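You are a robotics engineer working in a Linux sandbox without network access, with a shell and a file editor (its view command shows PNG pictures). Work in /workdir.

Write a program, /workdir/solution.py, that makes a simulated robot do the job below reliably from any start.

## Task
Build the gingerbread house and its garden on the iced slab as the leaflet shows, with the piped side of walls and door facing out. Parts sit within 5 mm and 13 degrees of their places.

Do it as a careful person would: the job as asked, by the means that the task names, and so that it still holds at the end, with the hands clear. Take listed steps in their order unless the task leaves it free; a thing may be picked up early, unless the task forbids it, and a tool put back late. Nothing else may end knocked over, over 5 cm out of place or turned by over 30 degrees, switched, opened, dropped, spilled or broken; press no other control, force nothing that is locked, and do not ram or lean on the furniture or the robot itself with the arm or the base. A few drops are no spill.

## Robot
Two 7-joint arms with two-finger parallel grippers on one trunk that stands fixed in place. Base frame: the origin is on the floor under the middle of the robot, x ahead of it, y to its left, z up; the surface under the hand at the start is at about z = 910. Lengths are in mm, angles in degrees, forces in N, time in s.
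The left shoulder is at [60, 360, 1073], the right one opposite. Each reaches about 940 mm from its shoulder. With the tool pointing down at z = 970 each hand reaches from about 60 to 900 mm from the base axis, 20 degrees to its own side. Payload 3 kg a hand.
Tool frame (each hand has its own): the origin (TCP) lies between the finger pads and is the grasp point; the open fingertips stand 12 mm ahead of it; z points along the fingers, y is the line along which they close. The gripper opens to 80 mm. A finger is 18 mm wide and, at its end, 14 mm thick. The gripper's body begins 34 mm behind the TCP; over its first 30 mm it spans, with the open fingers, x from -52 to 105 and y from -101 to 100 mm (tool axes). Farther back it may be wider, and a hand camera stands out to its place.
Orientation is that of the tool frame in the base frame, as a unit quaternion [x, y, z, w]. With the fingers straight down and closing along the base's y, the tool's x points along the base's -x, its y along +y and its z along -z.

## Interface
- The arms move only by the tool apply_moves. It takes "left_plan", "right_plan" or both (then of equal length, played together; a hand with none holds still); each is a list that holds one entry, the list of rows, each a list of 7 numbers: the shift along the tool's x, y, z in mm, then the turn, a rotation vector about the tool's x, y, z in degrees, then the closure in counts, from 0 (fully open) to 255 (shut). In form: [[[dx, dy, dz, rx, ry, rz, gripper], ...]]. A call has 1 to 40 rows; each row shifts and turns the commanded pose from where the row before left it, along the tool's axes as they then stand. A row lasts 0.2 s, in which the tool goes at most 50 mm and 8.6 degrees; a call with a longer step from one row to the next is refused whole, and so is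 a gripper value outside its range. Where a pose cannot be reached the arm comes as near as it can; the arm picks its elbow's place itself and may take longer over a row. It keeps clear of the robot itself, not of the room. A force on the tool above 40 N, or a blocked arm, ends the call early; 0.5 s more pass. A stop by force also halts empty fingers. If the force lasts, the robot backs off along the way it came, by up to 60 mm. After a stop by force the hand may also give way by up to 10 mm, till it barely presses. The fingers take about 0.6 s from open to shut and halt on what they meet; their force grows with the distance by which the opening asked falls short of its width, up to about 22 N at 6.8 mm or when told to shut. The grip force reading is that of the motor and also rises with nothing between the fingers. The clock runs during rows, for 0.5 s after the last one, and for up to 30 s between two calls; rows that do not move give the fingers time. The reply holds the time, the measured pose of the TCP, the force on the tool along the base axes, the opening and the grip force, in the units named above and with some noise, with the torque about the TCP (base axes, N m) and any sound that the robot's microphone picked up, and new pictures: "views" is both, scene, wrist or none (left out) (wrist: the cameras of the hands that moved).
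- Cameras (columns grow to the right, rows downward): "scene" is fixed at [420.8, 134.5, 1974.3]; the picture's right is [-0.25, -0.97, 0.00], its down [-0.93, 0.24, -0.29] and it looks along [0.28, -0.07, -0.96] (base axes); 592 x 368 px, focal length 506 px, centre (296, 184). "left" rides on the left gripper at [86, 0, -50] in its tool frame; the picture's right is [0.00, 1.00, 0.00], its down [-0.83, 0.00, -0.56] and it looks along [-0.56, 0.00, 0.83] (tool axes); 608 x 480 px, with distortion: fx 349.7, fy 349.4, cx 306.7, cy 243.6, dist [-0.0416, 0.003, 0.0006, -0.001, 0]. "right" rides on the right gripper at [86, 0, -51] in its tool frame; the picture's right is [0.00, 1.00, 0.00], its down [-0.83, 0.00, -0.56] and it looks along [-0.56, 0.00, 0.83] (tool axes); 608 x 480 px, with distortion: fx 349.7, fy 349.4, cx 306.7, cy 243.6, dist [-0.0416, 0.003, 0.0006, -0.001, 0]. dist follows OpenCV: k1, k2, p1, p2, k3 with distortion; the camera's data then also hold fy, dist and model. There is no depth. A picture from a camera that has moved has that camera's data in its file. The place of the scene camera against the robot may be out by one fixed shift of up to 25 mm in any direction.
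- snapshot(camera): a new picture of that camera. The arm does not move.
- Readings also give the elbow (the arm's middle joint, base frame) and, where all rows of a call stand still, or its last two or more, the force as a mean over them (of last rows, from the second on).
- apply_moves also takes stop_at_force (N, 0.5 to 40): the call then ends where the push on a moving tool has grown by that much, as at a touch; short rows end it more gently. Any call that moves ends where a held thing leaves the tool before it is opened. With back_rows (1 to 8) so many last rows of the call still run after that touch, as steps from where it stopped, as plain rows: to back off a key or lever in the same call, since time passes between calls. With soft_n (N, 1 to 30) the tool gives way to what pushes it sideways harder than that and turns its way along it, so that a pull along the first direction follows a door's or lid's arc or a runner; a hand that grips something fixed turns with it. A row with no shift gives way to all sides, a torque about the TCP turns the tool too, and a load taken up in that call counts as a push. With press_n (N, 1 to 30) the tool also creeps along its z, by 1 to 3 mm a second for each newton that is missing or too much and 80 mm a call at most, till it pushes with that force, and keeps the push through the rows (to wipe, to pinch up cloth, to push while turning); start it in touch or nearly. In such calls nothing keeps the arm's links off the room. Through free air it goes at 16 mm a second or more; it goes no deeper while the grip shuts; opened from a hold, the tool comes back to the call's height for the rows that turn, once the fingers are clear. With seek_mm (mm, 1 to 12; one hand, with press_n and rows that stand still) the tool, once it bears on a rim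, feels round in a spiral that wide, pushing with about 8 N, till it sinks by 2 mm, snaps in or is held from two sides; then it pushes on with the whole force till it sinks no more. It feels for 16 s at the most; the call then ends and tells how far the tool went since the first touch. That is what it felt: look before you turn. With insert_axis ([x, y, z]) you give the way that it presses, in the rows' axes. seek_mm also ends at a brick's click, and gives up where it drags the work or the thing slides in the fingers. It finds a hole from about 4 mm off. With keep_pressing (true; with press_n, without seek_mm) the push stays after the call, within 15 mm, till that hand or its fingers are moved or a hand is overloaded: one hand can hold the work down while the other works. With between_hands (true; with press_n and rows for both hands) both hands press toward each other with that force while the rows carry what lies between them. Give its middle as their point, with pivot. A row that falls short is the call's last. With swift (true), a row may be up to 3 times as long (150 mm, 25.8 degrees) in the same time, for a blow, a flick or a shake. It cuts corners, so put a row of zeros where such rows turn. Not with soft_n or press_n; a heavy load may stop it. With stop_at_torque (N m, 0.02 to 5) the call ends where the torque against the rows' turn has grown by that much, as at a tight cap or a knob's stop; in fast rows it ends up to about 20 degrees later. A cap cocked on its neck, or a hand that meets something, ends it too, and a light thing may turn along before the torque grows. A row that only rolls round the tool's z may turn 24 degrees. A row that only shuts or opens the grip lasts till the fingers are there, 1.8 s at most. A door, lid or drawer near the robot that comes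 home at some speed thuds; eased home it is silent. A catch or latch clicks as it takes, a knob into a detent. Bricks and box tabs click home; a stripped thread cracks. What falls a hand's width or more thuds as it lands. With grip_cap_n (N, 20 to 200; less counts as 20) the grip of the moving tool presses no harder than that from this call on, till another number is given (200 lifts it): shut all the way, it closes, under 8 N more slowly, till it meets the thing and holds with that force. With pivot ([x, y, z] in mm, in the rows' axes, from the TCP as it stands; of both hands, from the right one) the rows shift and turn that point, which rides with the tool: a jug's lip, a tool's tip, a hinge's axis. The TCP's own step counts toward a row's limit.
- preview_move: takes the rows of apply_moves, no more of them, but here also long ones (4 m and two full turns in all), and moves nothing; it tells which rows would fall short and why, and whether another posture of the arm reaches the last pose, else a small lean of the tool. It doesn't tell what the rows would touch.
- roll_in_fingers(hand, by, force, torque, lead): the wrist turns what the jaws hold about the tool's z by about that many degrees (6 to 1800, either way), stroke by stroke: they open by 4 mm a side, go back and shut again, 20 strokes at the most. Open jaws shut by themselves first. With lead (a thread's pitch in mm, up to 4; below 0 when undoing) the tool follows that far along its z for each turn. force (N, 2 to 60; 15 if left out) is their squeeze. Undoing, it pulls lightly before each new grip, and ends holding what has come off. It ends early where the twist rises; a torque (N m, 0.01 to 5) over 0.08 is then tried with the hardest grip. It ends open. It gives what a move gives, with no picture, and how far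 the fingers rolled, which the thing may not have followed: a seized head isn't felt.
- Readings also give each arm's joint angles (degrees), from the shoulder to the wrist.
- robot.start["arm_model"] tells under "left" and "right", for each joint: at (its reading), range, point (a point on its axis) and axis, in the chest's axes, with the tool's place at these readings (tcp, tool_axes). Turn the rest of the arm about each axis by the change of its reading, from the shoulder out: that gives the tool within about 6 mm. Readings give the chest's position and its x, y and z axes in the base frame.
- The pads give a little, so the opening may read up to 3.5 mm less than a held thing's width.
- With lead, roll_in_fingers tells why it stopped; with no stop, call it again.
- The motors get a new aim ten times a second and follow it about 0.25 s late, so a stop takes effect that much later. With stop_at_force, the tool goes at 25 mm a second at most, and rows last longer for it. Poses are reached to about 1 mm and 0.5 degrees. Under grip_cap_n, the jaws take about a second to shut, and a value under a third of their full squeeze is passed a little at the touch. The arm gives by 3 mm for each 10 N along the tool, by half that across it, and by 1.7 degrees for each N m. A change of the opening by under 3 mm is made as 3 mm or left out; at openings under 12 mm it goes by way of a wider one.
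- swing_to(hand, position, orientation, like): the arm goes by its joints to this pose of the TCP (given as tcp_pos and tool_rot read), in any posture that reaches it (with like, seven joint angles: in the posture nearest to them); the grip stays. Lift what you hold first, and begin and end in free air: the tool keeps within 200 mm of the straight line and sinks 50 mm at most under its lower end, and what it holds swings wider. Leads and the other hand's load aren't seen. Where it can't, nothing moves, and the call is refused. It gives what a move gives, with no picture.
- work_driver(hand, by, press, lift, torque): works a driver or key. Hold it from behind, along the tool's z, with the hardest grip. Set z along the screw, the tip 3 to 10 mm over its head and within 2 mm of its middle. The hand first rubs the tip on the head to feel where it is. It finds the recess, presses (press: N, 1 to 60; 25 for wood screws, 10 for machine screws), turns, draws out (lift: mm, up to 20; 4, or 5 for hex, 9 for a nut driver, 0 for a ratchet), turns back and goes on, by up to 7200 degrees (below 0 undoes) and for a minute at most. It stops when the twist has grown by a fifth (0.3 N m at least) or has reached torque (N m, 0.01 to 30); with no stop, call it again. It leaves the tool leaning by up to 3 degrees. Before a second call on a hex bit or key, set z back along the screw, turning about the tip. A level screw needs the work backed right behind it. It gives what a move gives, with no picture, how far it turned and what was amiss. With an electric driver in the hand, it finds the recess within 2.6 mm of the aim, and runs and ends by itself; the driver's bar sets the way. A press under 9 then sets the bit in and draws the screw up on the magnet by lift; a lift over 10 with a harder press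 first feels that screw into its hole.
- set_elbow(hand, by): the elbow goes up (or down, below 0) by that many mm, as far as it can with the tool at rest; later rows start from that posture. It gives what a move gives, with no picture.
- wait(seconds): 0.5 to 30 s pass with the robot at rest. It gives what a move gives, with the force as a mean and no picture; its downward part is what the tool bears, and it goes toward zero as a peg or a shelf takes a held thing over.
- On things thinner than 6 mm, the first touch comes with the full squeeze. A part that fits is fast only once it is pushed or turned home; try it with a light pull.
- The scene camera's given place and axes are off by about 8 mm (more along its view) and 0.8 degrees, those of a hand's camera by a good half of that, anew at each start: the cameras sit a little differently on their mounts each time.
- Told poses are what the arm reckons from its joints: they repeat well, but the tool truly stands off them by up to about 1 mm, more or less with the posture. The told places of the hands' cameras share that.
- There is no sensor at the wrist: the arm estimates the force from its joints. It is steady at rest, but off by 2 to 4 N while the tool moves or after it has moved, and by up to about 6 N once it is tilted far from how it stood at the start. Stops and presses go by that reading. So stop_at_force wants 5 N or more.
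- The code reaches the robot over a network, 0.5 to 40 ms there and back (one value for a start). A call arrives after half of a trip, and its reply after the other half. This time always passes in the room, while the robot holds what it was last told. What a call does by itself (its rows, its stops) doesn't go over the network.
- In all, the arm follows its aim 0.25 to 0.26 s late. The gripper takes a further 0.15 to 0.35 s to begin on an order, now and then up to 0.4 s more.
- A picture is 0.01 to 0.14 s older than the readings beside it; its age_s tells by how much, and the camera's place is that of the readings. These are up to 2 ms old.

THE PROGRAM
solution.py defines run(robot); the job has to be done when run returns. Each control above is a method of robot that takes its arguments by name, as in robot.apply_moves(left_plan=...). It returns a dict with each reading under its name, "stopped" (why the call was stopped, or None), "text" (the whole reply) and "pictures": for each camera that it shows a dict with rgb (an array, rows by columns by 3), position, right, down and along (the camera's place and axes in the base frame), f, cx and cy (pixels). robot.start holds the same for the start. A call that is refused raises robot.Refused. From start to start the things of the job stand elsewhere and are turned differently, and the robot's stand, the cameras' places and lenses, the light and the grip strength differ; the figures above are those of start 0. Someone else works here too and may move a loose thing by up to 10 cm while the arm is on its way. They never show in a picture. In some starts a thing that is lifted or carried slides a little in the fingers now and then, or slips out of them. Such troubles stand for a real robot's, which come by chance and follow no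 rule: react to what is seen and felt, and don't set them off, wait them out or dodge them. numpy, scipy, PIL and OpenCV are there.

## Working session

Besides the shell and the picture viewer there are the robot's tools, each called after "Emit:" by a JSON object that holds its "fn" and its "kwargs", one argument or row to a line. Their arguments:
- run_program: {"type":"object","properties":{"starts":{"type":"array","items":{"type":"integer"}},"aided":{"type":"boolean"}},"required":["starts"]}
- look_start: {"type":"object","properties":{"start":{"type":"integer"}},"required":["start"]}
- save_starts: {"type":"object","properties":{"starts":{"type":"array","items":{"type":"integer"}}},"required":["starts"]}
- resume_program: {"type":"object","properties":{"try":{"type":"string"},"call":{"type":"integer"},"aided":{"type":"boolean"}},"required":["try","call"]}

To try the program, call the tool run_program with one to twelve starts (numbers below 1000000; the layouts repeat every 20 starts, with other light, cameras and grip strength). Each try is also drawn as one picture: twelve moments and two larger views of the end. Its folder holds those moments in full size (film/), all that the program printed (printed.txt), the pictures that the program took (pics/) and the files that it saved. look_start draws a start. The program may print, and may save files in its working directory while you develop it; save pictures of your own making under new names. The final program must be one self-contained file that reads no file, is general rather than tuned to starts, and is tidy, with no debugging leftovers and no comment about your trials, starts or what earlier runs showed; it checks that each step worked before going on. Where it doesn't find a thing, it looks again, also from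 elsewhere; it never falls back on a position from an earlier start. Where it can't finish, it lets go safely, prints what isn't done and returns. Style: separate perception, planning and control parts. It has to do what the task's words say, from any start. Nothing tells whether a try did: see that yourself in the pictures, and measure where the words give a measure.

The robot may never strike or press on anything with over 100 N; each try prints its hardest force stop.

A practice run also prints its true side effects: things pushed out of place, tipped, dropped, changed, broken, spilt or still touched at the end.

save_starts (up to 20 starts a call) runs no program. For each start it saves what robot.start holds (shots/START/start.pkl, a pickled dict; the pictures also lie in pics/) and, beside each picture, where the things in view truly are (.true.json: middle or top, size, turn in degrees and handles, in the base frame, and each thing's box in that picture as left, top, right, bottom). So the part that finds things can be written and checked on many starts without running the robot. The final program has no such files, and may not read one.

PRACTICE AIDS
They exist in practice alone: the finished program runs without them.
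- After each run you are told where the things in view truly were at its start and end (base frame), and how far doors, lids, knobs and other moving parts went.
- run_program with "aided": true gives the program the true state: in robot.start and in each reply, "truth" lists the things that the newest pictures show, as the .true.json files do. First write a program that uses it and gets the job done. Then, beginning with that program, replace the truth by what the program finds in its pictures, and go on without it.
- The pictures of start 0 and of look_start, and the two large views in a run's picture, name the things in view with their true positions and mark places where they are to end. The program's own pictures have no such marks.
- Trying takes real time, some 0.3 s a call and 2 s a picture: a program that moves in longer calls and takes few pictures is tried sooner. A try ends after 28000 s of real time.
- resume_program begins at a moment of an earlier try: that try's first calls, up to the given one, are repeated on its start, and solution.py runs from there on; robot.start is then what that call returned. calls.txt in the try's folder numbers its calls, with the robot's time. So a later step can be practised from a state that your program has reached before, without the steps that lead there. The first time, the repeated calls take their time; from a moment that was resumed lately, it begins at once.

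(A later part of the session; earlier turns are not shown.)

```bash
cd /workdir; cat src/d_planning.py
```

```text
# --------------------------------------------------------------------------------------------
# Planning: reach, clearance, routes, viewpoints and grasps
# --------------------------------------------------------------------------------------------

DOWN = turn(y=180)
STANDOFF = 60.0
FULL_REACH = 712.0
UPPER_ARM, FOREARM, WRIST_OFFSET, WRIST_TO_TCP = 326.6, 392.8, 88.0, 207.0
HAND_BALLS = np.array([(0, y, -70, 45) for y in (-68, -23, 23, 68)]
                      + [(88, 0, -70, 32), (0, 0, -15, 45), (0, 0, -140, 55), (0, 0, -215, 62)], float)
UNDERSIDE = unit(box((-1, 0, 1), (-1, 0, 1), (-1,)))


class Posture:
    """How an arm stands, elbow up, for each of a stack of tool poses."""

    def __init__(self, shoulder, poses):
        self.poses = poses = np.reshape(poses, (-1, 4, 4))
        axis = poses[:, :3, 2]
        forearm = unit(poses[:, :3, 3] - WRIST_TO_TCP * axis - shoulder)
        for _ in range(4):
            outwards = unit(forearm - axis * dot(forearm, axis))
            wrist = poses[:, :3, 3] - WRIST_TO_TCP * axis - WRIST_OFFSET * outwards
            along, span = unit(wrist - shoulder), np.linalg.norm(wrist - shoulder, axis=1, keepdims=True)
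            above, length = unit(UP - along * along[:, 2:]), np.clip(span, 200, UPPER_ARM + FOREARM - 1)
            ahead = (UPPER_ARM ** 2 - FOREARM ** 2 + length ** 2) / (2 * length)
            rise = np.sqrt(UPPER_ARM ** 2 - ahead ** 2)
            slope = np.arctan2(rise, length - ahead) + np.radians(12.1)
            forearm = along * np.cos(slope) - above * np.sin(slope)
        elbow = shoulder + ahead * along + rise * above
        self.reach, self.bend = span[:, 0], angle_between(forearm, axis)
        self.swivel = angle_between(np.cross(forearm, axis), np.cross(above, along))
        roll = np.degrees(np.arctan2(dot(outwards, poses[:, :3, 1]), -dot(outwards, poses[:, :3, 0])))[:, 0]
        self.roll = (225 - np.sign(shoulder[1]) * roll) % 360 - 225
        self.links = np.stack([elbow + (wrist - elbow) * share for share in np.linspace(0, 1, 6)], 1)

    @property
    def strain(self):
        """Zero for an easy pose, growing towards the joints' ends, and infinite beyond them."""
        shares = np.array([(self.reach - 680) / (FULL_REACH - 680), (400 - self.reach) / 100, (40 - self.bend) / 32,
                           (self.bend - 140) / 25, (self.swivel - 60) / 50, (np.abs(self.roll + 45) - 120) / 35])
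        return np.where(shares.max(0) > 1, np.inf, 2 * (np.maximum(shares, 0) ** 2).sum(0))

    @property
    def underside(self):
        return np.concatenate([self.links[:, k, None] + 70 * UNDERSIDE for k in (3, 4, 5)], 1)

    def balls(self):
        """Centres and radii of balls that cover the arm."""
        centres = np.concatenate([self.links, apply(self.poses, HAND_BALLS[:, :3])], 1)
        return centres, np.r_[np.full(self.links.shape[1], 75), HAND_BALLS[:, 3]]

    def room_from(self, other):
        """For each pose, the distance to the nearest part of another arm's postures."""
        (mine, radii), (theirs, _) = self.balls(), other.balls()
        distances = np.linalg.norm(mine[:, None, :, None] - theirs[None, :, None], axis=-1)
        return (distances - radii[:, None] - radii).min((1, 2, 3))

    def forearm_room(self, other):
        """For each pose, the forearm's distance from another arm in its pose of the same index."""
        theirs, radii = other.balls()
        return (np.linalg.norm(self.links[:, :, None] - theirs[:, None], axis=-1) - 75 - radii).min((1, 2))


class HeightMap:
    """The heights that a travelling hand has to stay above: the things' tops with a margin."""

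    CELL, CORNER, SIZE = 4.0, np.array([0.0, -900.0]), (350, 450)

    def __init__(self, things, margin, lowest):
        tops = np.full(self.SIZE, -np.inf, np.float32)
        for thing in things:
            points = apply(thing.pose, thing.shape.cloud)
            np.maximum.at(tops, self.cells(points), points[:, 2])
        width = 2 * round(margin / self.CELL) + 1
        grown = cv2.dilate(tops, cv2.getStructuringElement(cv2.MORPH_ELLIPSE, (width, width)))
        self.heights = np.maximum(grown + margin, lowest)

    def cells(self, points):
        cells = np.clip(((points[..., :2] - self.CORNER) / self.CELL).astype(int), 0, np.subtract(self.SIZE, 1))
        return cells[..., 0], cells[..., 1]

    def lift(self, posture, points):
        """How far each pose has to rise for the arm, and points that ride on the tool, to be clear."""
        points = np.concatenate([apply(posture.poses, points), posture.underside], 1)
        return np.maximum((self.heights[self.cells(points)] - points[..., 2]).max(1), 0)


def hand_points(gap):
    cloud = hand_shape(10 * int(np.ceil(gap / 10))).cloud
    return cloud[cloud[:, 2] > -112]


def stride(a, b):
    """The length of a move, with a degree counted as five millimetres."""
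    step = untwist(inverse(a) @ b)
    return max(np.linalg.norm(step[:3]), 5 * np.linalg.norm(step[3:]))


def blend(a, b, share):
    return a @ twist(share * untwist(inverse(a) @ b))


def glide(shoulder, start, end):
    """Close poses from start to end in a straight line, rolling the way that the wrist can follow."""
    tilt = aligning(start[:3, 2], end[:3, 2])
    roll = untwist(inverse(tilt @ start) @ end)[5]
    paths = []
    for way in (roll, roll - np.copysign(360, roll)):
        shares = np.linspace(0, 1, int(max(stride(start, end), 5 * abs(way)) / 12) + 2)
        paths.append(np.array([placed_at(start[:3, 3] + share * (end - start)[:3, 3],
                                         twist(share * untwist(tilt)) @ start @ turn(z=share * way)) for share in shares]))
    return min(paths, key=lambda path: np.abs(np.diff(Posture(shoulder, path).roll)).max() > 180)


def eased(shoulder, path):
    """The path with the tool leaning outwards wherever the arm would not reach otherwise."""
    path = path.copy()
    for _ in range(40):
        for k in np.nonzero(Posture(shoulder, path).reach > FULL_REACH + 1)[0]:
            axis = unit(np.cross(path[k, :3, 3] - shoulder, UP))
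            path[k] = about(path[k, :3, 3], turn(*axis)) @ path[k]
    return path


def route(shoulder, start, end, points, heights):
    """A path that rises as far as needed, crosses over all that is in the way, and comes down."""
    path = glide(shoulder, start, end)
    for _ in range(3):
        levels = path[:, 2, 3] + heights.lift(Posture(shoulder, eased(shoulder, path)), points)
        path[:, 2, 3] = np.minimum(np.maximum.accumulate(levels), np.maximum.accumulate(levels[::-1])[::-1])
        steps = np.arange(len(path))
        path[:, 2, 3] = (path[:, 2, 3] - 12 * np.abs(steps[:, None] - steps)).max(1)
    rise, descent = glide(shoulder, start, path[0]), glide(shoulder, path[-1], end)
    return np.concatenate([[start], eased(shoulder, np.concatenate([rise[1:-1], path, descent[1:-1]])), [end]])


class Viewpoints:
    """The poses from which an arm's camera can look at a point, clear of the scene and the other arm."""

    def __init__(self, shoulder, point, distances, heights, other=None):
        grid = np.array(list(itertools.product(range(-180, 180, 15), range(25, 100, 10), distances, (0, -14, 14))))
        azimuth, depression = np.radians(grid[:, :2].T)
        sights = np.c_[np.cos(depression) * np.cos(azimuth), np.cos(depression) * np.sin(azimuth), -np.sin(depression)]
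        eyes = point - grid[:, 2:3] * sights
        poses = np.tile(np.eye(4), (len(grid), 1, 1))
        poses[:, :3, :3] = Rotation.from_euler("ZY", np.c_[grid[:, 0], 124 + grid[:, 1] + grid[:, 3]], True).as_matrix()
        poses[:, :3, 3] = eyes - poses[:, :3, :3] @ CAMERA_IN_TOOL[:3, 3]
        costs = Posture(shoulder, poses).strain + np.abs(grid[:, 3]) / 20
        keep = np.nonzero(np.isfinite(costs))[0]
        posture = Posture(shoulder, poses[keep])
        free = heights.lift(posture, hand_points(80)[::3]) <= 0
        keep = keep[free if other is None else free & (posture.room_from(other) > 35)]
        self.point, self.poses, self.eyes, self.costs = point, poses[keep], eyes[keep], costs[keep]

    def nearest(self, azimuth, depression):
        """The pose that looks most nearly in the given direction."""
        wish = apply(turn(z=azimuth) @ turn(y=depression), (1, 0, 0))
        askew = (np.degrees(np.arctan2(-self.poses[:, 0, 1], self.poses[:, 1, 1])) - azimuth + 180) % 360 - 180
        return self.poses[np.argmin(self.costs + angle_between(self.point - self.eyes, wish) / 6 + np.abs(askew) / 30)]

    def best_for(self, sights, start):
        """The pose whose pictures tell most about a thing's pose.

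        Each sight gives the thing at one of its stations, the other things, and another eye that sees it there.
        """
        known = [np.diag(np.array([5, 5, 5, 8, 8, 8]) ** -2.0) + information(*sight) for sight in sights]
        costs = self.costs + np.array([stride(start, pose) for pose in self.poses]) / 500
        lever = np.r_[1, 1, 1, np.full(3, np.radians(sights[0][0].shape.radius))] ** 2
        tried = []
        for k in np.argsort(costs):
            if len(tried) < 30 and all(np.linalg.norm(self.eyes[k] - self.eyes[j]) > 70 for _, j in tried):
                doubts = [np.diag(inverse(before + information(thing, others, self.eyes[k]))) @ lever
                          for before, (thing, others, _) in zip(known, sights)]
                tried.append((3 * np.log(doubts).mean() + costs[k], k))
        return self.poses[min(tried)[1]]


def information(thing, others, eye):
    """The normal matrix that a picture from eye would add to the fit of a thing's pose."""
    total = np.zeros((6, 6))
    for colour in thing.colours:
        local, across = outline(thing, colour, others, eye)
        pull = across / dot(across, across)
        slopes = np.c_[pull, np.radians(np.cross(local - thing.shape.middle, pull))]
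        total += slopes.T @ slopes
    return total


class Surroundings:
    """The things near some poses of a part, for exact checks of a hand's clearance."""

    def __init__(self, world, part, poses):
        things, middles, backdrop = world.scene(part), apply(poses, [part.shape.middle]), world.backdrop
        near = [thing for thing in things if np.linalg.norm(thing.middle - middles, axis=-1).min() < thing.shape.radius + 170]
        self.trays = [(inverse(thing.pose), thing.shape) for thing in near if not isinstance(thing, Part)]
        self.edges, self.points = (
            np.vstack([np.zeros((0, 3))] + [apply(thing.pose, thing.shape.cloud if of_parts else thing.shape.edges[0])
                                            for thing in near if isinstance(thing, Part) == of_parts])
            for of_parts in (False, True))
        self.backdrop, self.heights = backdrop, HeightMap(things, 10, TABLE + 20)

    def room(self, pose, gap):
        """The hand's distance from the surroundings, up to 8 mm; that from table and trays counts double."""
        corners = apply(pose, hand_shape(gap).corners)
        low = corners[corners[:, 2] < TABLE + 32]
        room = 2 * min([corners[:, 2].min() - TABLE]
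                       + [shape.distance(apply(back, low)).min() for back, shape in self.trays if len(low)])
        if room > 1:
            room = min(room, hand_room(pose, gap, self.points))
        return min(room, 2 * hand_room(pose, gap, self.edges)) if room > 1 else room

    def hindrance(self, shoulder, tools):
        """For each tool pose, the cost of the arm's strain and of its nearness to the scene and the leaflet."""
        posture = Posture(shoulder, tools)
        corners = apply(inverse(self.backdrop.pose) @ tools, hand_shape(40).corners)
        depths = -self.backdrop.shape.distance(corners.reshape(-1, 3)).reshape(len(tools), -1).min(1)
        costs = np.maximum(posture.strain, Posture(shoulder, shift(z=20) @ tools).strain) + np.maximum(depths, 0) / 10
        return np.where(self.heights.lift(posture, np.zeros((0, 3))) > 0, np.inf, costs)


def hand_room(pose, gap, points):
    """The hand's distance from points, counted up to 8 mm."""
    local = pose[:3, :3].T @ (points - pose[:3, 3]).T
    x, y, z = np.abs(local[0]), np.abs(local[1]), local[2]
    near = ((z < -26) & (((x < 31) & (y < 110)) | ((y < 27) & (x < 115)))) | ((z < 20) & (x < 19) & (y < gap / 2 + 34))
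    return hand_shape(gap).distance(local.T[near]).min(initial=8.0) if near.any() else 8.0


@dataclass
class Hold:
    """An arm's grip on a part at some pose, and the opening with which the fingers come or go."""
    cost: float
    arm: object
    grip: Grip
    part: np.ndarray
    gap: int

    @property
    def tool(self):
        return self.part @ self.grip.pose


class Station:
    """One end of a part's way: the poses that it may have there, each with a cost.

    Where it is picked up, it may be lying otherwise till the fingers shut.
    """

    def __init__(self, world, part, poses, costs, lying=None):
        self.part, self.poses, self.costs, self.lying = part, poses, costs, lying
        self.around = Surroundings(world, part, poses)

    @functools.cache
    def arm_costs(self, arm, grip):
        across = np.maximum(-self.poses[:, 1, 3] * np.sign(arm.shoulder[1]), 0) / 100
        return self.around.hindrance(arm.shoulder, self.poses @ grip.pose) + self.costs + across

    def best_hold(self, arm, grip, limit):
        """The hold with this arm and grip that is easiest and has most room, if one costs less than limit."""
        best, costs = None, self.arm_costs(arm, grip)
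        for k in np.argsort(costs):
            if not costs[k] < limit:
                break
            tool = self.poses[k] @ grip.pose
            own_points = apply(self.poses[k] if self.lying is None else self.lying, self.part.shape.cloud)
            shut_room = self.around.room(tool, round(grip.width))
            for play in (9, 6, 3.5):
                gap, cost = min(80, round(grip.width + 2 * play)), costs[k] + (9 - play) / 6
                needed = max(6 / (max(limit - cost, 0) + 1), 1)
                room = min(shut_room, 2 * hand_room(tool, gap, own_points)) if cost < limit and shut_room > needed else 0
                for step in (0, 15, 35, STANDOFF):
                    for way in (tool @ shift(z=-step), shift(z=step) @ tool)[:1 + bool(step)]:
                        room = min(room, self.around.room(way, gap)) if room > needed else room
                if room > needed:
                    limit = cost + max(6 / room - 1, 0)
                    best = Hold(limit, arm, grip, self.poses[k], gap)
        return best


def level(part):
    """A part's pose; one with several like sides is turned about its own axis so that its y axis lies most nearly level."""
    if part.kind.round:
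        return part.pose @ turn(z=heading(part.pose[2, :2]))
    return min(part.pose @ part.kind.symmetries, key=lambda pose: abs(pose[2, 1]))


def tip_towards(pose, direction):
    """The shift of a tool that brings the fingertips' foremost edge in a direction to where the TCP was."""
    return shift(-9 * np.sign(np.round(pose[:3, 0] @ direction, 3)), 0, -FINGERTIP)


def spare_grips(part):
    """Grips from above on the spans of a part as it lies; the shallower ones stop just short of the table."""
    grips, down = [], -level(part)[2, :3]
    for closing, width, point in part.kind.spans:
        towards = unit(down - closing * (down @ closing))
        for depth in (2.3, 6) * bool(towards @ down > 0.6):
            grips += [Grip(shift(*depth * towards) @ grip.pose @ tip_towards(grip.pose, towards), width, grip.cost)
                      for grip in pinches(closing, width, [point], range(-45, 46, 15), cost=4 - depth / 6, towards=towards)]
    return grips


def source_of(world, part):
    """Where a part is picked up. A lying rod swings into line as the fingers shut."""
    poses = level(part) @ part.kind.symmetries
    swings = (0, -12, 12, -24, 24) if part.kind is WAFERS else (0,)
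    return Station(world, part, np.concatenate([about(part.middle, turn(z=swing)) @ poses for swing in swings]),
                   np.repeat(np.abs(swings) / 4, len(poses)), part.pose)


def plan_transfer(arms, grips, source, target, limit=24.0):
    """The holds, at pick and put, with which one hand most easily takes a part from a source to a target."""
    options = [(grip.cost + source.arm_costs(arm, grip).min() + target.arm_costs(arm, grip).min(), arm, grip)
               for arm, grip in itertools.product(arms, grips)]
    best = None
    for bound, arm, grip in sorted(options, key=lambda option: option[0]):
        if bound >= limit:
            break
        pick = source.best_hold(arm, grip, limit - grip.cost - target.arm_costs(arm, grip).min())
        put = pick and target.best_hold(arm, grip, limit - grip.cost - pick.cost)
        if put:
            best, limit = [pick, put], grip.cost + pick.cost + put.cost - 0.3
    return best


@functools.cache
def room_between_hands(giving, taking):
    """How near two hands on one part come to each other while one arrives and the other leaves."""
    points, other = hand_points(giving.width + 18)[::3], hand_shape(min(80, round(taking.width + 18)))
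    return min(other.distance(apply(inverse(taking.pose @ shift(z=-come)) @ giving.pose @ shift(z=-go), points)).min()
               for come, go in ((0, 0), (30, 0), (STANDOFF, 0), (0, 30), (0, STANDOFF)))


def meeting(part, pick, put, spot, heights):
    """The cost and the part's pose for passing it from one hand to the other above a spot."""
    poses = ANY_TURNS @ shift(*-part.shape.middle)
    poses[:, :3, 3] += spot
    slants = np.array([angle_between((poses @ hold.grip.pose)[:, :3, 2], -UP) for hold in (pick, put)])
    poses, costs = poses[slants.max(0) < 110], ((slants / 60) ** 2).sum(0)[slants.max(0) < 110]
    if not len(poses):
        return np.inf, None
    poses[:, 2, 3] += np.max([heights.lift(Posture(hold.arm.shoulder, poses @ hold.grip.pose), hand_shape(80).corners)
                              for hold in (pick, put)], 0)
    for back in (0, 2 * STANDOFF):
        giver, taker = (Posture(hold.arm.shoulder, poses @ hold.grip.pose @ shift(z=-back)) for hold in (pick, put))
        room = np.minimum(giver.forearm_room(taker), taker.forearm_room(giver))
        costs = costs + (giver.strain + taker.strain) / 2 + np.maximum(60 - room, 0) / 10
    return costs.min(), poses[costs.argmin()]


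def plan_handover(arms, grips, source, target, spot, heights, limit=36.0):
    """The holds with which one hand picks a part up and gives it above a spot, and the other takes and puts it."""
    picks, puts = (list(filter(None, (station.best_hold(arm, grip, 16) for arm, grip in itertools.product(arms, choice))))
                   for station, choice in ((source, grips), (target, source.part.kind.grips)))
    pairs = [(pick.grip.cost + pick.cost + 2 * (put.grip.cost + put.cost), pick, put)
             for pick, put in itertools.product(picks, puts) if pick.arm is not put.arm]
    best = None
    for bound, pick, put in sorted(pairs, key=lambda pair: pair[0])[:600]:
        room = room_between_hands(pick.grip, put.grip) if bound < limit else 0
        if room > 5 and bound + 40 / room < limit:
            cost, pose = meeting(source.part, pick, put, spot, heights)
            if bound + 40 / room + cost < limit:
                give, take = (Hold(cost, hold.arm, hold.grip, pose, min(80, round(hold.grip.width + 18))) for hold in (pick, put))
                best, limit = [pick, give, take, put], bound + 40 / room + cost - 0.5
    return best


def seat_of(world, part):
    """Where a part may be let go in or just over its seat."""
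    seats, lifts = world.slab.pose @ part.seat @ part.kind.symmetries, (0, 2, 4, 6)
    return Station(world, part, np.concatenate([shift(z=lift) @ seats for lift in lifts]), np.repeat(lifts, len(seats)))


def settled(part, pose, trays):
    """A part's pose after it has sunk straight onto the tray or the table under its middle."""
    above = np.r_[apply(pose, part.shape.middle)[:2], TABLE + 100]
    surface = max(above[2] - cast(trays, above, above - UP[None])[0][0], TABLE)
    return shift(z=surface - apply(pose, part.shape.corners)[:, 2].min()) @ pose


def clearance(part, pose, things):
    """The least distance of a part at a pose from things, leaving out what it merely rests on."""
    points = apply(shift(z=3) @ pose, part.shape.cloud)
    return min((thing.shape.distance(apply(inverse(thing.pose), points)).min() for thing in things
                if np.linalg.norm(thing.middle - points[0]) < thing.shape.radius + 2 * part.shape.radius + 15), default=15)


def in_slabs_way(world, points, margin=0.0):
    """Whether any of the points lies on the slab or where it may be drawn to."""
    points = apply(inverse(world.slab.pose), points)[..., :2]
    return (np.abs(points - (-105, 0)) < np.add((225, 170), margin)).all(-1).any()


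def parking_for(world, part, rest, beside_slab=False):
    """Where a part may be let go lying in a given way: on a free spot of the board or near the table's front.

    A gumdrop may lean a little, since it then drops onto its foot.
    """
    others = [thing for thing in world.scene(part) if thing is not world.board]
    points = np.vstack([apply(thing.pose, thing.shape.cloud) for thing in others])
    zones = [apply(world.board.pose, box(range(-88, -57, 10), range(25, 160, 10), (0,)))] * int(part.shape.radius < 60)
    zones += [box((430,), range(y, y + 200, 20), (TABLE,)) for y in ((-320, 140) if beside_slab else (-200, 20))]
    leans = (0, 10, 20, 30) if part.kind in GUMDROP_KINDS.values() else (0,)
    goals, costs = [], []
    for spots in zones:
        spot = max(spots, key=lambda spot: np.linalg.norm((points - spot)[:, :2], axis=1).min())
        for yaw, lean in itertools.product(range(0, 360, 15), leans):
            goal = placed_at(spot, turn(z=yaw) @ turn(y=-lean) @ rest) @ shift(*-part.shape.middle)
            goals.append(shift(z=1) @ settled(part, goal, [world.board]))
            in_the_way = beside_slab and in_slabs_way(world, apply(goal, part.shape.corners), 10)
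            costs.append((lean / 15) ** 2 + max(12 - clearance(part, goals[-1], others), 0)
                         + max(3 - clearance(part, goals[-1], [world.board]), 0) * 5 + 100 * in_the_way)
    return Station(world, part, np.array(goals), np.array(costs))


def openness(arms, part, pose, obstacles):
    """How well a part lies for being taken, in mm: with room from the points that stand higher, and within easy reach."""
    points = apply(pose, part.shape.cloud)
    room = KDTree(obstacles[obstacles[:, 2] > points[:, 2].min() + 3, :2]).query(points[:, :2])[0].min()
    reach = min(np.linalg.norm(points.mean(0) - arm.shoulder) for arm in arms)
    return min(room, 70) - max(reach - 640, 0) / 3


def drag_moves(arms, world, part):
    """The level moves that bring a part into the open, over known table and past other things, best first."""
    others, trays = world.scene(part), [world.slab, world.rack, world.board]
    obstacles = np.vstack([apply(thing.pose, thing.shape.cloud) for thing in others])
    least, before = min(clearance(part, part.pose, others), 2) - 1.5, openness(arms, part, part.pose, obstacles)
    ups = [pose[:3, :3] @ rest[2, :3] for pose in part.pose @ part.kind.symmetries for rest in part.kind.rests]
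    flat = about(part.middle, aligning(max(ups, key=lambda up: up[2]), UP)) @ part.pose
    options = []
    for way in np.vstack([(tray.pose @ spins(24 if tray is world.slab else 4))[:, :3, 0] for tray in trays]):
        for length in range(10, 261, 10):
            end = settled(part, shift(*length * way) @ flat, trays)
            safe = np.abs(apply(np.array([end, part.pose]), [part.shape.middle])[:, 0, :2] - (650, 0)) / (230, 420)
            if safe[0].max() > max(safe[1].max(), 1) or clearance(part, shift(*length * way) @ part.pose, others) < least:
                break
            gain = openness(arms, part, end, obstacles) - before
            options += [(length / 8 - gain, length * way)] * bool(gain > 5)
    return [move for _, move in sorted(options, key=lambda option: option[0])]


def plan_drag(arms, world, part):
    """The arm, tool pose and level move with which shut fingertips, bearing on a part, drag it into the open."""
    cloud = apply(part.pose, part.shape.cloud)
    spots = (part.middle + box(*[np.array([0, -0.4, 0.4]) * part.shape.radius] * 2, (0,)))[:, :2]
    under = [cloud[np.linalg.norm(cloud[:, :2] - spot, axis=1) < 5] for spot in spots]
    tops = [np.r_[points[:, :2].mean(0), points[:, 2].max()] for points in under if len(points) > 3]
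    tools = np.array([shift(*top) @ spin @ lean @ tip_towards(lean, -UP) for top in tops
                      for lean in (turn(y=180), turn(y=200), turn(y=160), turn(y=220)) for spin in spins(12)])
    for move in drag_moves(arms, world, part)[:40]:
        around = Surroundings(world, part, np.array([part.pose, shift(*move) @ part.pose]))
        costs = np.array([around.hindrance(arm.shoulder, tools) + around.hindrance(arm.shoulder, shift(*move) @ tools)
                          for arm in arms]) + np.arange(len(tools)) / 50
        for a, t in zip(*np.unravel_index(np.argsort(costs, None), costs.shape)):
            steps = [*np.linspace(0, 1, 6)[:, None] * move, 30 * UP, 60 * UP, move + 30 * UP]
            if costs[a, t] < 20 and all(around.room(shift(*step) @ tools[t], 0) > 3 for step in steps):
                return arms[a], tools[t], move
    return None


def footprint_room(tray, others, move):
    """The least distance from other things that a tray keeps while it slides by a level move."""
    points = np.vstack([apply(thing.pose, thing.shape.cloud) for thing in others])
    points = apply(inverse(tray.pose), points[points[:, 2] < TABLE + 25])
    low, high = tray.shape.corners.min(0)[:2], tray.shape.corners.max(0)[:2]
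    steps = np.linspace(0, 1, 12)[:, None, None] * (move @ tray.pose[:3, :3])[:2]
    return np.maximum(low - points[:, :2] + steps, points[:, :2] - steps - high).max(2).min()


def plan_draw(tray, shoulder, point, reach, others):
    """The shortest slide of a tray, clear of other things, that brings a point on it within reach of a shoulder."""
    moves = box(range(0, -241, -8), range(-48, 49, 8), (0,))
    excess = np.linalg.norm((apply(tray.pose, point) + moves - shoulder)[:, :2], axis=1) - reach
    costs = np.linalg.norm(moves * [1, 1.5, 1], axis=1) + 20 * np.maximum(excess, 0)
    wanted = min(footprint_room(tray, others, np.zeros(3)), 8)
    return moves[min(np.argsort(costs)[:100],
                     key=lambda k: costs[k] + 15 * max(wanted - footprint_room(tray, others, moves[k]), 0))]
```

```bash
cd /workdir; cat src/b_kit.py; cat w/t14.py
```

```text
# --------------------------------------------------------------------------------------------
# The kit. A flat part's frame lies in the middle of its foot, with the piped face towards -x.
# The slab's frame lies on the icing, in the middle of the house.
# --------------------------------------------------------------------------------------------

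TABLE = 910.0
SLAB_HEIGHT = 18.0
SLOT_DEPTH = 8.0
FINGERTIP = 12.0
FACING, ACROSS, UPRIGHT = np.eye(3)


def slot(x, y, size_x, size_y):
    return "dark", box((x - size_x / 2, x + size_x / 2), (y - size_y / 2, y + size_y / 2), (-1, 0))


def spot(x, y, radius):
    return "dark", lathe([(radius, -1), (radius, 0)], 16 if radius > 8 else 12) + [x, y, 0]


def square(half_width, heights):
    return box((-half_width, half_width), (-half_width, half_width), heights)


def window(y, z):
    return "piping", box((-4.1, -3), y, z)


def bead(colour, start, end, width=2.2):
    """A line piped on the face between two points in (y, z)."""
    aside = unit(np.subtract(end, start))[::-1] * [width / 2, -width / 2]
    return colour, plate([start - aside, start + aside, end + aside, end - aside], 1.0) - [3.6, 0, 0]


def on_both_faces(pieces):
    return pieces + [(colour, corners * [-1, 1, 1]) for colour, corners in pieces]


def arch(radius, steps):
    return [(radius * np.cos(a), 34 + radius * np.sin(a)) for a in np.linspace(0, np.pi, steps + 1)]


def tree(colour, top, joint):
    """A tree biscuit: two halves with a slit between them, joined between two heights."""
    tiers = [[(15.9, 0), (15.9, 10.8)], [(15.9, 10.8), (29.3, 12.2), (29.1, 13.7), (17.1, 34.3)],
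             [(17.1, 34.3), (23.3, 35), (22.9, 36.5), (12.1, 55)], [(12.1, 55), (16.3, 55.7), (16.1, 57.2), top]]
    halves = [(colour, plate(tier + [(4.25, tier[0][1]), (4.25, tier[-1][1])])) for tier in tiers]
    dashes = [bead("stripe", *ends) for ends in (((7, 20.3), (23, 17.3)), ((7, 41.3), (18.3, 38.7)), ((6.8, 61.3), (12, 58.7)))]
    return Shape(mirrored(halves + on_both_faces(dashes)) + [(colour, box((-3.5, 3.5), (-4.3, 4.3), joint))], 0.8)


def scallops(cusps, bulge):
    """A row of piped scallops along the top of a roof panel."""
    line = [(cusps + rise, x + along) for x in range(-52, 52, 13) for along, rise in ((0, 0), (4.2, bulge), (8.8, bulge))]
    beads = [bead("piping", *ends, 1.8) for ends in itertools.pairwise([*line, (cusps, 52)])]
    return [(colour, apply(shift(z=2.7) @ turn(y=90), corners)) for colour, corners in beads]


def banded(colour, radius, length, band_colour, bands, width):
    """A rod along z with coloured bands round it."""
    rings = [(band_colour, lathe([(radius + 0.1, z - width / 2), (radius + 0.1, z + width / 2)], 12)) for z in bands]
    return Shape([(colour, lathe([(radius, 0), (radius, length)], 12))] + rings)


SLAB = Shape(
    [("white", box((-164.5, 79.5), (-130, 130), (-SLAB_HEIGHT, -0.02))),
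     *[("black", box(x, y, (-SLAB_HEIGHT, -2))) for x, y in (
         ((-166.5, -164), (-132, 132)), ((79, 81.5), (-132, 132)), ((-164, 79), (-132, -129)), ((-164, 79), (129, 132)))],
     slot(42, 0, 8.5, 105.5), slot(-42, 0, 8.5, 105.5), slot(-53.5, 0, 8.5, 33.5), slot(10, -86, 23.5, 23.5),
     slot(-80, 94, 8.5, 33.5), slot(-80, 94, 33.5, 8.5)]
    + mirrored([slot(0, 46, 84, 8.5), slot(-149, 74, 8.5, 61.5), spot(-149, 26, 5.75)])
    + [spot(-97, y, 11.9) for y in (-40, -75, -110)]
    + [spot(-67 - 15 * k, 4 if k % 2 else -4, 5.95) for k in range(7)])
GABLE = Shape(mirrored([
    ("brown", plate([(0, 0), (52, 0), (52, 58.3), (7.2, 93), (0, 85.6)])),
    ("brown", plate([(52, 46.3), (63, 56.7), (59, 65.4), (57.6, 65.7), (52, 58.3)])),
    window((25.4, 43), (23.4, 45))]), 0.9)
STAR = box((-4,), range(-6, 7, 2), range(60, 73, 2))
SIDE_WALL = Shape([("brown", box((-3.5, 3.5), (-37.3, 37.3), (0, 56)))]
                  + mirrored([window((7.3, 27), (21.3, 43))]), 0.9)
DOOR = Shape([("cocoa", plate([(16, 0), (-16, 0)] + arch(16, 8)))]
             + [bead("piping", *ends) for ends in itertools.pairwise([(12.2, 9), *arch(12.2, 6), (-12.2, 9)])], 0.9)
FENCE = Shape([("brown", box((-3.5, 3.5), (-30, 30), (0, 30)))]
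              + [("brown", plate([(y - 6, 30), (y + 6, 30), (y, 38)])) for y in range(-24, 25, 12)]
              + on_both_faces([bead("piping", (y, 10.5), (y, 32)) for y in range(-24, 25, 12)]
                              + [bead("piping", (-27, 20), (27, 20))]), 0.5)
GREEN_TREE = tree("green", (8.3, 69), (0, 36.5))
WHITE_TREE = tree("white", (4.3, 78), (37.5, 78))
CHIMNEY = Shape([("brown", square(11, (0, 102))), ("white", square(11.2, (102, 111)))]
                + [("piping", square(11.5, (z - 0.6, z + 0.6))) for z in range(20, 93, 12)], 1.2)
ROOF = Shape([("brown", box((-55, 55), (-25, 25), (0, 6))), ("pink", lathe([(9, 5), (9, 22), (7, 24)]))]
             + mirrored(scallops(5.2, 3.8) + scallops(17.2, 3.8)), 0.8)
STICK = banded("white", 5, 62, "stripe", np.arange(6) * 10 + 6, 5)
WAFER = banded("wood", 6.5, 112, "chocolate", np.arange(9) * 12 + 8, 3.6)
GUMDROPS = {colour: Shape([(colour, lathe([(10, 0), (11, 1), (10.4, 15), (7.2, 22)]))])
            for colour in ("red", "green", "yellow")}

RACK = Shape([("wood", box((-256, 30), (-192, 73), (-12, 0))), ("wood", box((-252, 26), (-188, 69), (0, 8)))])
BOARD = Shape([("wood", box((-113, 177), (-44, 225), (-12, 0))), ("wood", box((-15, 15), (110, 203), (0, 14))),
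               ("wood", box((48, 168), (-7, 7), (0, 4.5)))]
              + mirrored([("wood", box((x - 4, x + 4), (7, 12.5), (0, 14))) for x in (72, 144)]))
BACKDROP = Shape([("white", np.vstack([box((110, 500), (-290, 290), (-SLAB_HEIGHT,)),
                                       box((270, 500), (-290, 290), (230,))]))])


@functools.lru_cache(maxsize=None)
def hand_shape(gap):
    """The gripper, its camera and the wrist in the tool frame, at a given opening."""
    y = gap / 2
    fingers = mirrored([
        ("hand", box((-9, 9), (y, y + 14), (-6, 12))),
        ("hand", np.vstack([box((-9, 9), (y, y + 14), (-6,)), box((-10.5, 10.5), (y + 8, y + 26), (-24, -36))]))])
    camera = [(x, y, z) for x, z in ((70, -70), (82, -87), (107, -70), (95, -52)) for y in (-19, 19)]
    return Shape(fingers + [("hand", corners) for corners in (
        np.vstack([box((-18, 18), (-98, 98), (-34,)), box((-23, 23), (-102, 102), (-45, -110))]),
        box((-52, -20), (-19, 19), (-46, -88)),
        np.array(camera, float),
        np.vstack([box((20,), (-7, 7), (-92, -104)), box((80,), (-7, 7), (-70, -82))]),
        lathe([(48, -100), (48, -260)], 8))])


@dataclass(frozen=True, eq=False)
class Grip:
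    """A way to hold a part: the tool's pose in the part's frame."""
    pose: np.ndarray
    width: float
    cost: float


@dataclass(frozen=True, eq=False)
class Kind:
    """What is known of a sort of part: its looks, its symmetries, how it is held and how it may lie.

    Its grips are made for setting it in. Its spans are the places where it can be pinched at all,
    each given as closing line, width and middle. The fingers shut fully on a hard biscuit, but
    squeeze what they would crush only by so many millimetres.
    """
    shape: Shape
    colours: tuple
    symmetries: np.ndarray
    grips: list
    spans: list
    rests: list
    squeeze: float = 0.0

    @property
    def round(self):
        return len(self.symmetries) > 12


def pinches(closing, width, points, tilts, backs=(0,), cost=0.0, towards=-UP):
    """Grips at points, coming from a direction tilted about the closing line, the TCP a little back."""
    grips = []
    for (rank, point), tilt, back, flip in itertools.product(enumerate(points), tilts, backs, (1, -1)):
        y, z = flip * np.asarray(closing, float), apply(turn(*np.multiply(closing, tilt)), towards)
        pose = shift(*(point - back * z))
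        pose[:3, :3] = np.c_[np.cross(y, z), y, z]
        grips.append(Grip(pose, width, cost + 0.3 * rank + (tilt / 35) ** 2 + back / 5))
    return grips


def spins(count):
    return np.array([turn(z=360 * k / count) for k in range(count)])


def rod_symmetries(length):
    return np.concatenate([spins(24), spins(24) @ about((0, 0, length / 2), turn(y=180))])


def by_faces(points):
    return pinches(FACING, 7, points, range(-45, 46, 15))


def by_edges(width, points):
    return pinches(ACROSS, width, points, (-15, 15, *range(-60, 61, 10)), cost=1.0)


def across(width, heights):
    return [(ACROSS, width, (0, 0, z)) for z in heights]


def upright(height, places):
    return [(UPRIGHT, height, (0, y, height / 2)) for y in places]


def faces(places, heights):
    return [(FACING, 7, point) for point in box((0,), places, heights)]


FLAT_RESTS = [turn(), turn(y=90), turn(y=-90)]
TREE_SPANS = across(58.5, [13]) + across(46.5, [36]) + across(32, [0.5]) + faces((-11, 11), (10, 28, 46)) + faces([0], [62])
GABLES = Kind(GABLE, ("brown", "piping"), spins(1), by_faces([(0, 0, 72), (0, 0, 78), (0, -20, 66), (0, 20, 66)]),
              upright(66, (-50, 50)) + faces((-42, -20, 0, 20, 42), (10, 32, 54)) + faces((-15, 15), [72]), FLAT_RESTS)
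SIDE_WALLS = Kind(SIDE_WALL, ("brown", "piping"), spins(1), by_faces([(0, 0, 43), (0, 0, 48), (0, -14, 46), (0, 14, 46)]),
                  across(74.6, (10, 28, 46)) + upright(56, (-30, -15, 0, 15, 30)) + faces((-27, 0, 27), (10, 28, 46)), FLAT_RESTS)
DOORS = Kind(DOOR, ("cocoa", "piping"), spins(1), by_edges(32, [(x, 0, z) for x in (-2, -4, -6, -7.5) for z in (27, 31)]),
             across(32, (4, 14, 24)) + upright(50, [0]) + faces((-7, 7), (8, 24, 38)), FLAT_RESTS)
FENCES = Kind(FENCE, ("brown", "piping"), spins(2), by_faces([(0, 0, 27)]) + by_edges(60, [(0, 0, 24), (0, 0, 28)]),
              across(60, (4, 22)) + upright(38, (-18, 6, 18)) + faces((-21, 0, 21), (9, 24)), FLAT_RESTS[:2])
GREEN_TREES = Kind(GREEN_TREE, ("green", "stripe"), spins(2), by_faces([(0, 0, 54), (0, 0, 60)]),
                   TREE_SPANS + upright(69, [0]), FLAT_RESTS[:2])
WHITE_TREES = Kind(WHITE_TREE, ("white", "stripe"), spins(2), by_faces([(0, 16, 54), (0, 16, 59), (0, 0, 68)]),
                   TREE_SPANS, FLAT_RESTS[:2])
CHIMNEYS = Kind(CHIMNEY, ("brown", "piping"), spins(4), pinches(ACROSS, 22, [(0, 0, 92), (0, 0, 100)], range(0, 61, 15)),
                across(22, (4, 15, 40, 65, 90, 106)), [turn(), turn(y=90)])
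ROOFS = Kind(ROOF, ("brown", "piping", "pink"), spins(2),
             [grip for spin in spins(12)[:6] for grip in
              pinches(spin[:3, 1], 18, [(0, 0, 17)], (0, -15, 15, -28, 28, -38, 38, -48, 48), backs=(4, 7, 9.5))],
             [(ACROSS, 50, (x, 0, 3)) for x in (-46, -25, 25, 46)]
             + [(UPRIGHT, 6, point) for point in box((-45, -25, 25, 45), (-14, 14), [3])], [turn(), turn(y=180)])
STICKS = Kind(STICK, ("stripe",), rod_symmetries(62), pinches(ACROSS, 10, [(0, 0, 49), (0, 0, 55)], range(0, 61, 15)),
              across(10, (3, 12, 31, 50, 59)), [turn(), turn(y=90)], 1.8)
WAFERS = Kind(WAFER, ("chocolate", "wood"), rod_symmetries(112),
              pinches(ACROSS, 13, [(0, 0, z) for z in (56, 44, 68, 32, 80)], range(0, 46, 15), backs=(7.5, 9), towards=FACING),
              across(13, (5, 20, 56, 92, 107)), [turn(y=90)], 0.7)
GUMDROP_KINDS = {colour: Kind(shape, (colour,), spins(24),
                              pinches(ACROSS, 21, [(0, 0, 10), (0, 0, 13)], range(0, 81, 10), backs=(7, 9))
                              + pinches(ACROSS, 21, [(0, 0, 10)], (0, 20, 40, 60), (7, 9), towards=UP),
                              across(21, [11]) + upright(22, [0]), [turn(), turn(y=90), turn(y=180)], 2.5)
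                 for colour, shape in GUMDROPS.items()}


class Part(Thing):
    """A part of the kit: where the kit holds it, where it belongs on the slab and how it gets there.

    On its way in it is lined up at each of the stages, given as offsets from its seat.
    """

    def __init__(self, name, kind, tray, home, seat, stages=((0, 0, SLOT_DEPTH + 3),)):
        super().__init__(name, kind.shape, kind.colours)
        self.kind, self.tray, self.home = kind, tray, home
        self.seat, self.stages = shift(z=-SLOT_DEPTH) @ seat, np.array(stages, float)


class World:
    """Everything on the table, with the parts in the order of the leaflet's steps."""

    def __init__(self):
        self.slab = Thing("slab", SLAB, ("dark",))
        self.backdrop = Thing("leaflet", BACKDROP)
        self.rack = rack = Thing("rack", RACK, ("wood",))
        self.board = board = Thing("board", BOARD, ("wood",))
        between_gables, over_tree = ((0, 0, 70), (0, 0, 11)), ((0, 0, 73), (0, 0, 11))
        self.parts = [
            Part("plain gable", GABLES, rack, shift(), shift(42) @ turn(z=180)),
            Part("star gable", GABLES, rack, shift(-45), shift(-42)),
            Part("left side wall", SIDE_WALLS, rack, shift(-90), shift(0, 46) @ turn(z=-90), between_gables),
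            Part("right side wall", SIDE_WALLS, rack, shift(-135), shift(0, -46) @ turn(z=90), between_gables),
            Part("chimney", CHIMNEYS, board, shift(), shift(10, -86)),
            Part("door", DOORS, rack, shift(-150, -135), shift(-53.5), ((-45, 0, 25), (0, 0, 11))),
            Part("right roof panel", ROOFS, board, shift(108, 90, 10), shift(0, -32.2, 73.6) @ turn(x=37.6), ((0, 0, 14),)),
            Part("left roof panel", ROOFS, board, shift(108, 175, 10), shift(0, 32.2, 73.6) @ turn(x=-37.6), ((0, 0, 14),)),
            Part("wafer roll", WAFERS, board, None, shift(-56, 0, 94.8) @ turn(y=90), ((0, 0, 14),)),
            Part("green tree", GREEN_TREES, rack, shift(0, -135), shift(-80, 94)),
            Part("white tree", WHITE_TREES, rack, shift(-75, -135), shift(-80, 94) @ turn(z=90), over_tree),
            *[Part(f"{colour} gumdrop", GUMDROP_KINDS[colour], board, None, shift(-97, y))
              for colour, y in (("red", -40), ("green", -75), ("yellow", -110))],
            Part("right fence", FENCES, rack, shift(-225), shift(-149, -74)),
            Part("left fence", FENCES, rack, shift(-180), shift(-149, 74)),
            Part("left stick", STICKS, board, shift(0, 180), shift(-149, 26)),
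            Part("right stick", STICKS, board, shift(0, 130), shift(-149, -26))]

    def scene(self, *left_out):
        things = [self.slab, self.rack, self.board, *self.parts]
        return [thing for thing in things if thing.known and thing not in left_out]

    def load(self, carrier):
        return [part for part in self.parts if part.carrier is carrier]


"offline planning over layouts"
from lib import *
from cam import start,truth
class A: pass
def world_true(i):
    w=World();T={t['name']:t for t in truth(i)}
    def P(n,sh): t=T[n];return shift(*t['centre'])@turn(z=t['yaw']+90)@shift(*-sh.middle)
    w.slab.pose=P('iced cake slab',SLAB);w.backdrop.pose=w.slab.pose
    w.rack.pose=P('plain gable wall',GABLE);w.board.pose=P('gingerbread chimney',CHIMNEY)
    for p in w.parts:
        if p.home is not None: p.carrier,p.local=p.tray,p.home
    t=T['wafer roll'];w.parts[8].pose=shift(*t['centre'])@turn(z=t['yaw']+90)@turn(y=90)@shift(z=-56)
    for k,p in enumerate(w.parts[11:14]): p.carrier=w.board;p.local=shift(-70,30+55*k)
    arms=[]
    for s in('left','right'):
        a=A();a.side=s;st=start(i);a.shoulder=np.add(st["chest position"],st["arm_model"][s]["point"][0]);arms.append(a)
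    return w,arms
def show(pl): return 'NONE' if pl is None else pl[0].arm.side[0]+('H' if len(pl)>2 else '')+f'{pl[0].grip.cost+pl[0].cost+pl[-1].cost:.1f}'
def plan(w,arms,p,target):
    src=source_of(w,p)
    g=p.kind.grips+spare_grips(p)
    return plan_transfer(arms,p.kind.grips,src,target,12) or plan_transfer(arms,g,src,target) or plan_handover(arms,g,src,target,apply(w.slab.pose,(-200,0,100)),HeightMap(w.scene()+[w.backdrop],22,TABLE+50))
def drawn(w,arms,o):
    for tray,pt,reach in((w.slab,(42,0,0),765),(w.rack,(0,0,0),780)):
        oth=[x for x in w.scene(tray) if x.carrier is not tray]
        m=plan_draw(tray,arms[0].shoulder,pt,reach,oth);o.append(f'{m[:2]} r{footprint_room(tray,oth,m):.0f}');tray.pose=shift(*m)@tray.pose
if __name__=='__main__':
  for i in map(int,sys.argv[1:]):
    w,arms=world_true(i);t=time.time();o=[]
    wf=w.parts[8]
    c=apply(inverse(w.slab.pose)@wf.pose,wf.shape.corners)[:,:2]
    if ((c>[-330,-170])&(c<[120,170])).all(1).any():
        tr=plan(w,arms,wf,parking_for(w,wf,wf.kind.rests[0],False));o.append('park '+show(tr))
        if tr: wf.pose=tr[-1].part
    drawn(w,arms,o)
    for p in w.parts:
        tr=plan(w,arms,p,seat_of(w,p));o.append(show(tr));p.carrier=w.slab;p.local=p.seat
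    print(i,*o,f'{time.time()-t:.0f}s',flush=True)
```

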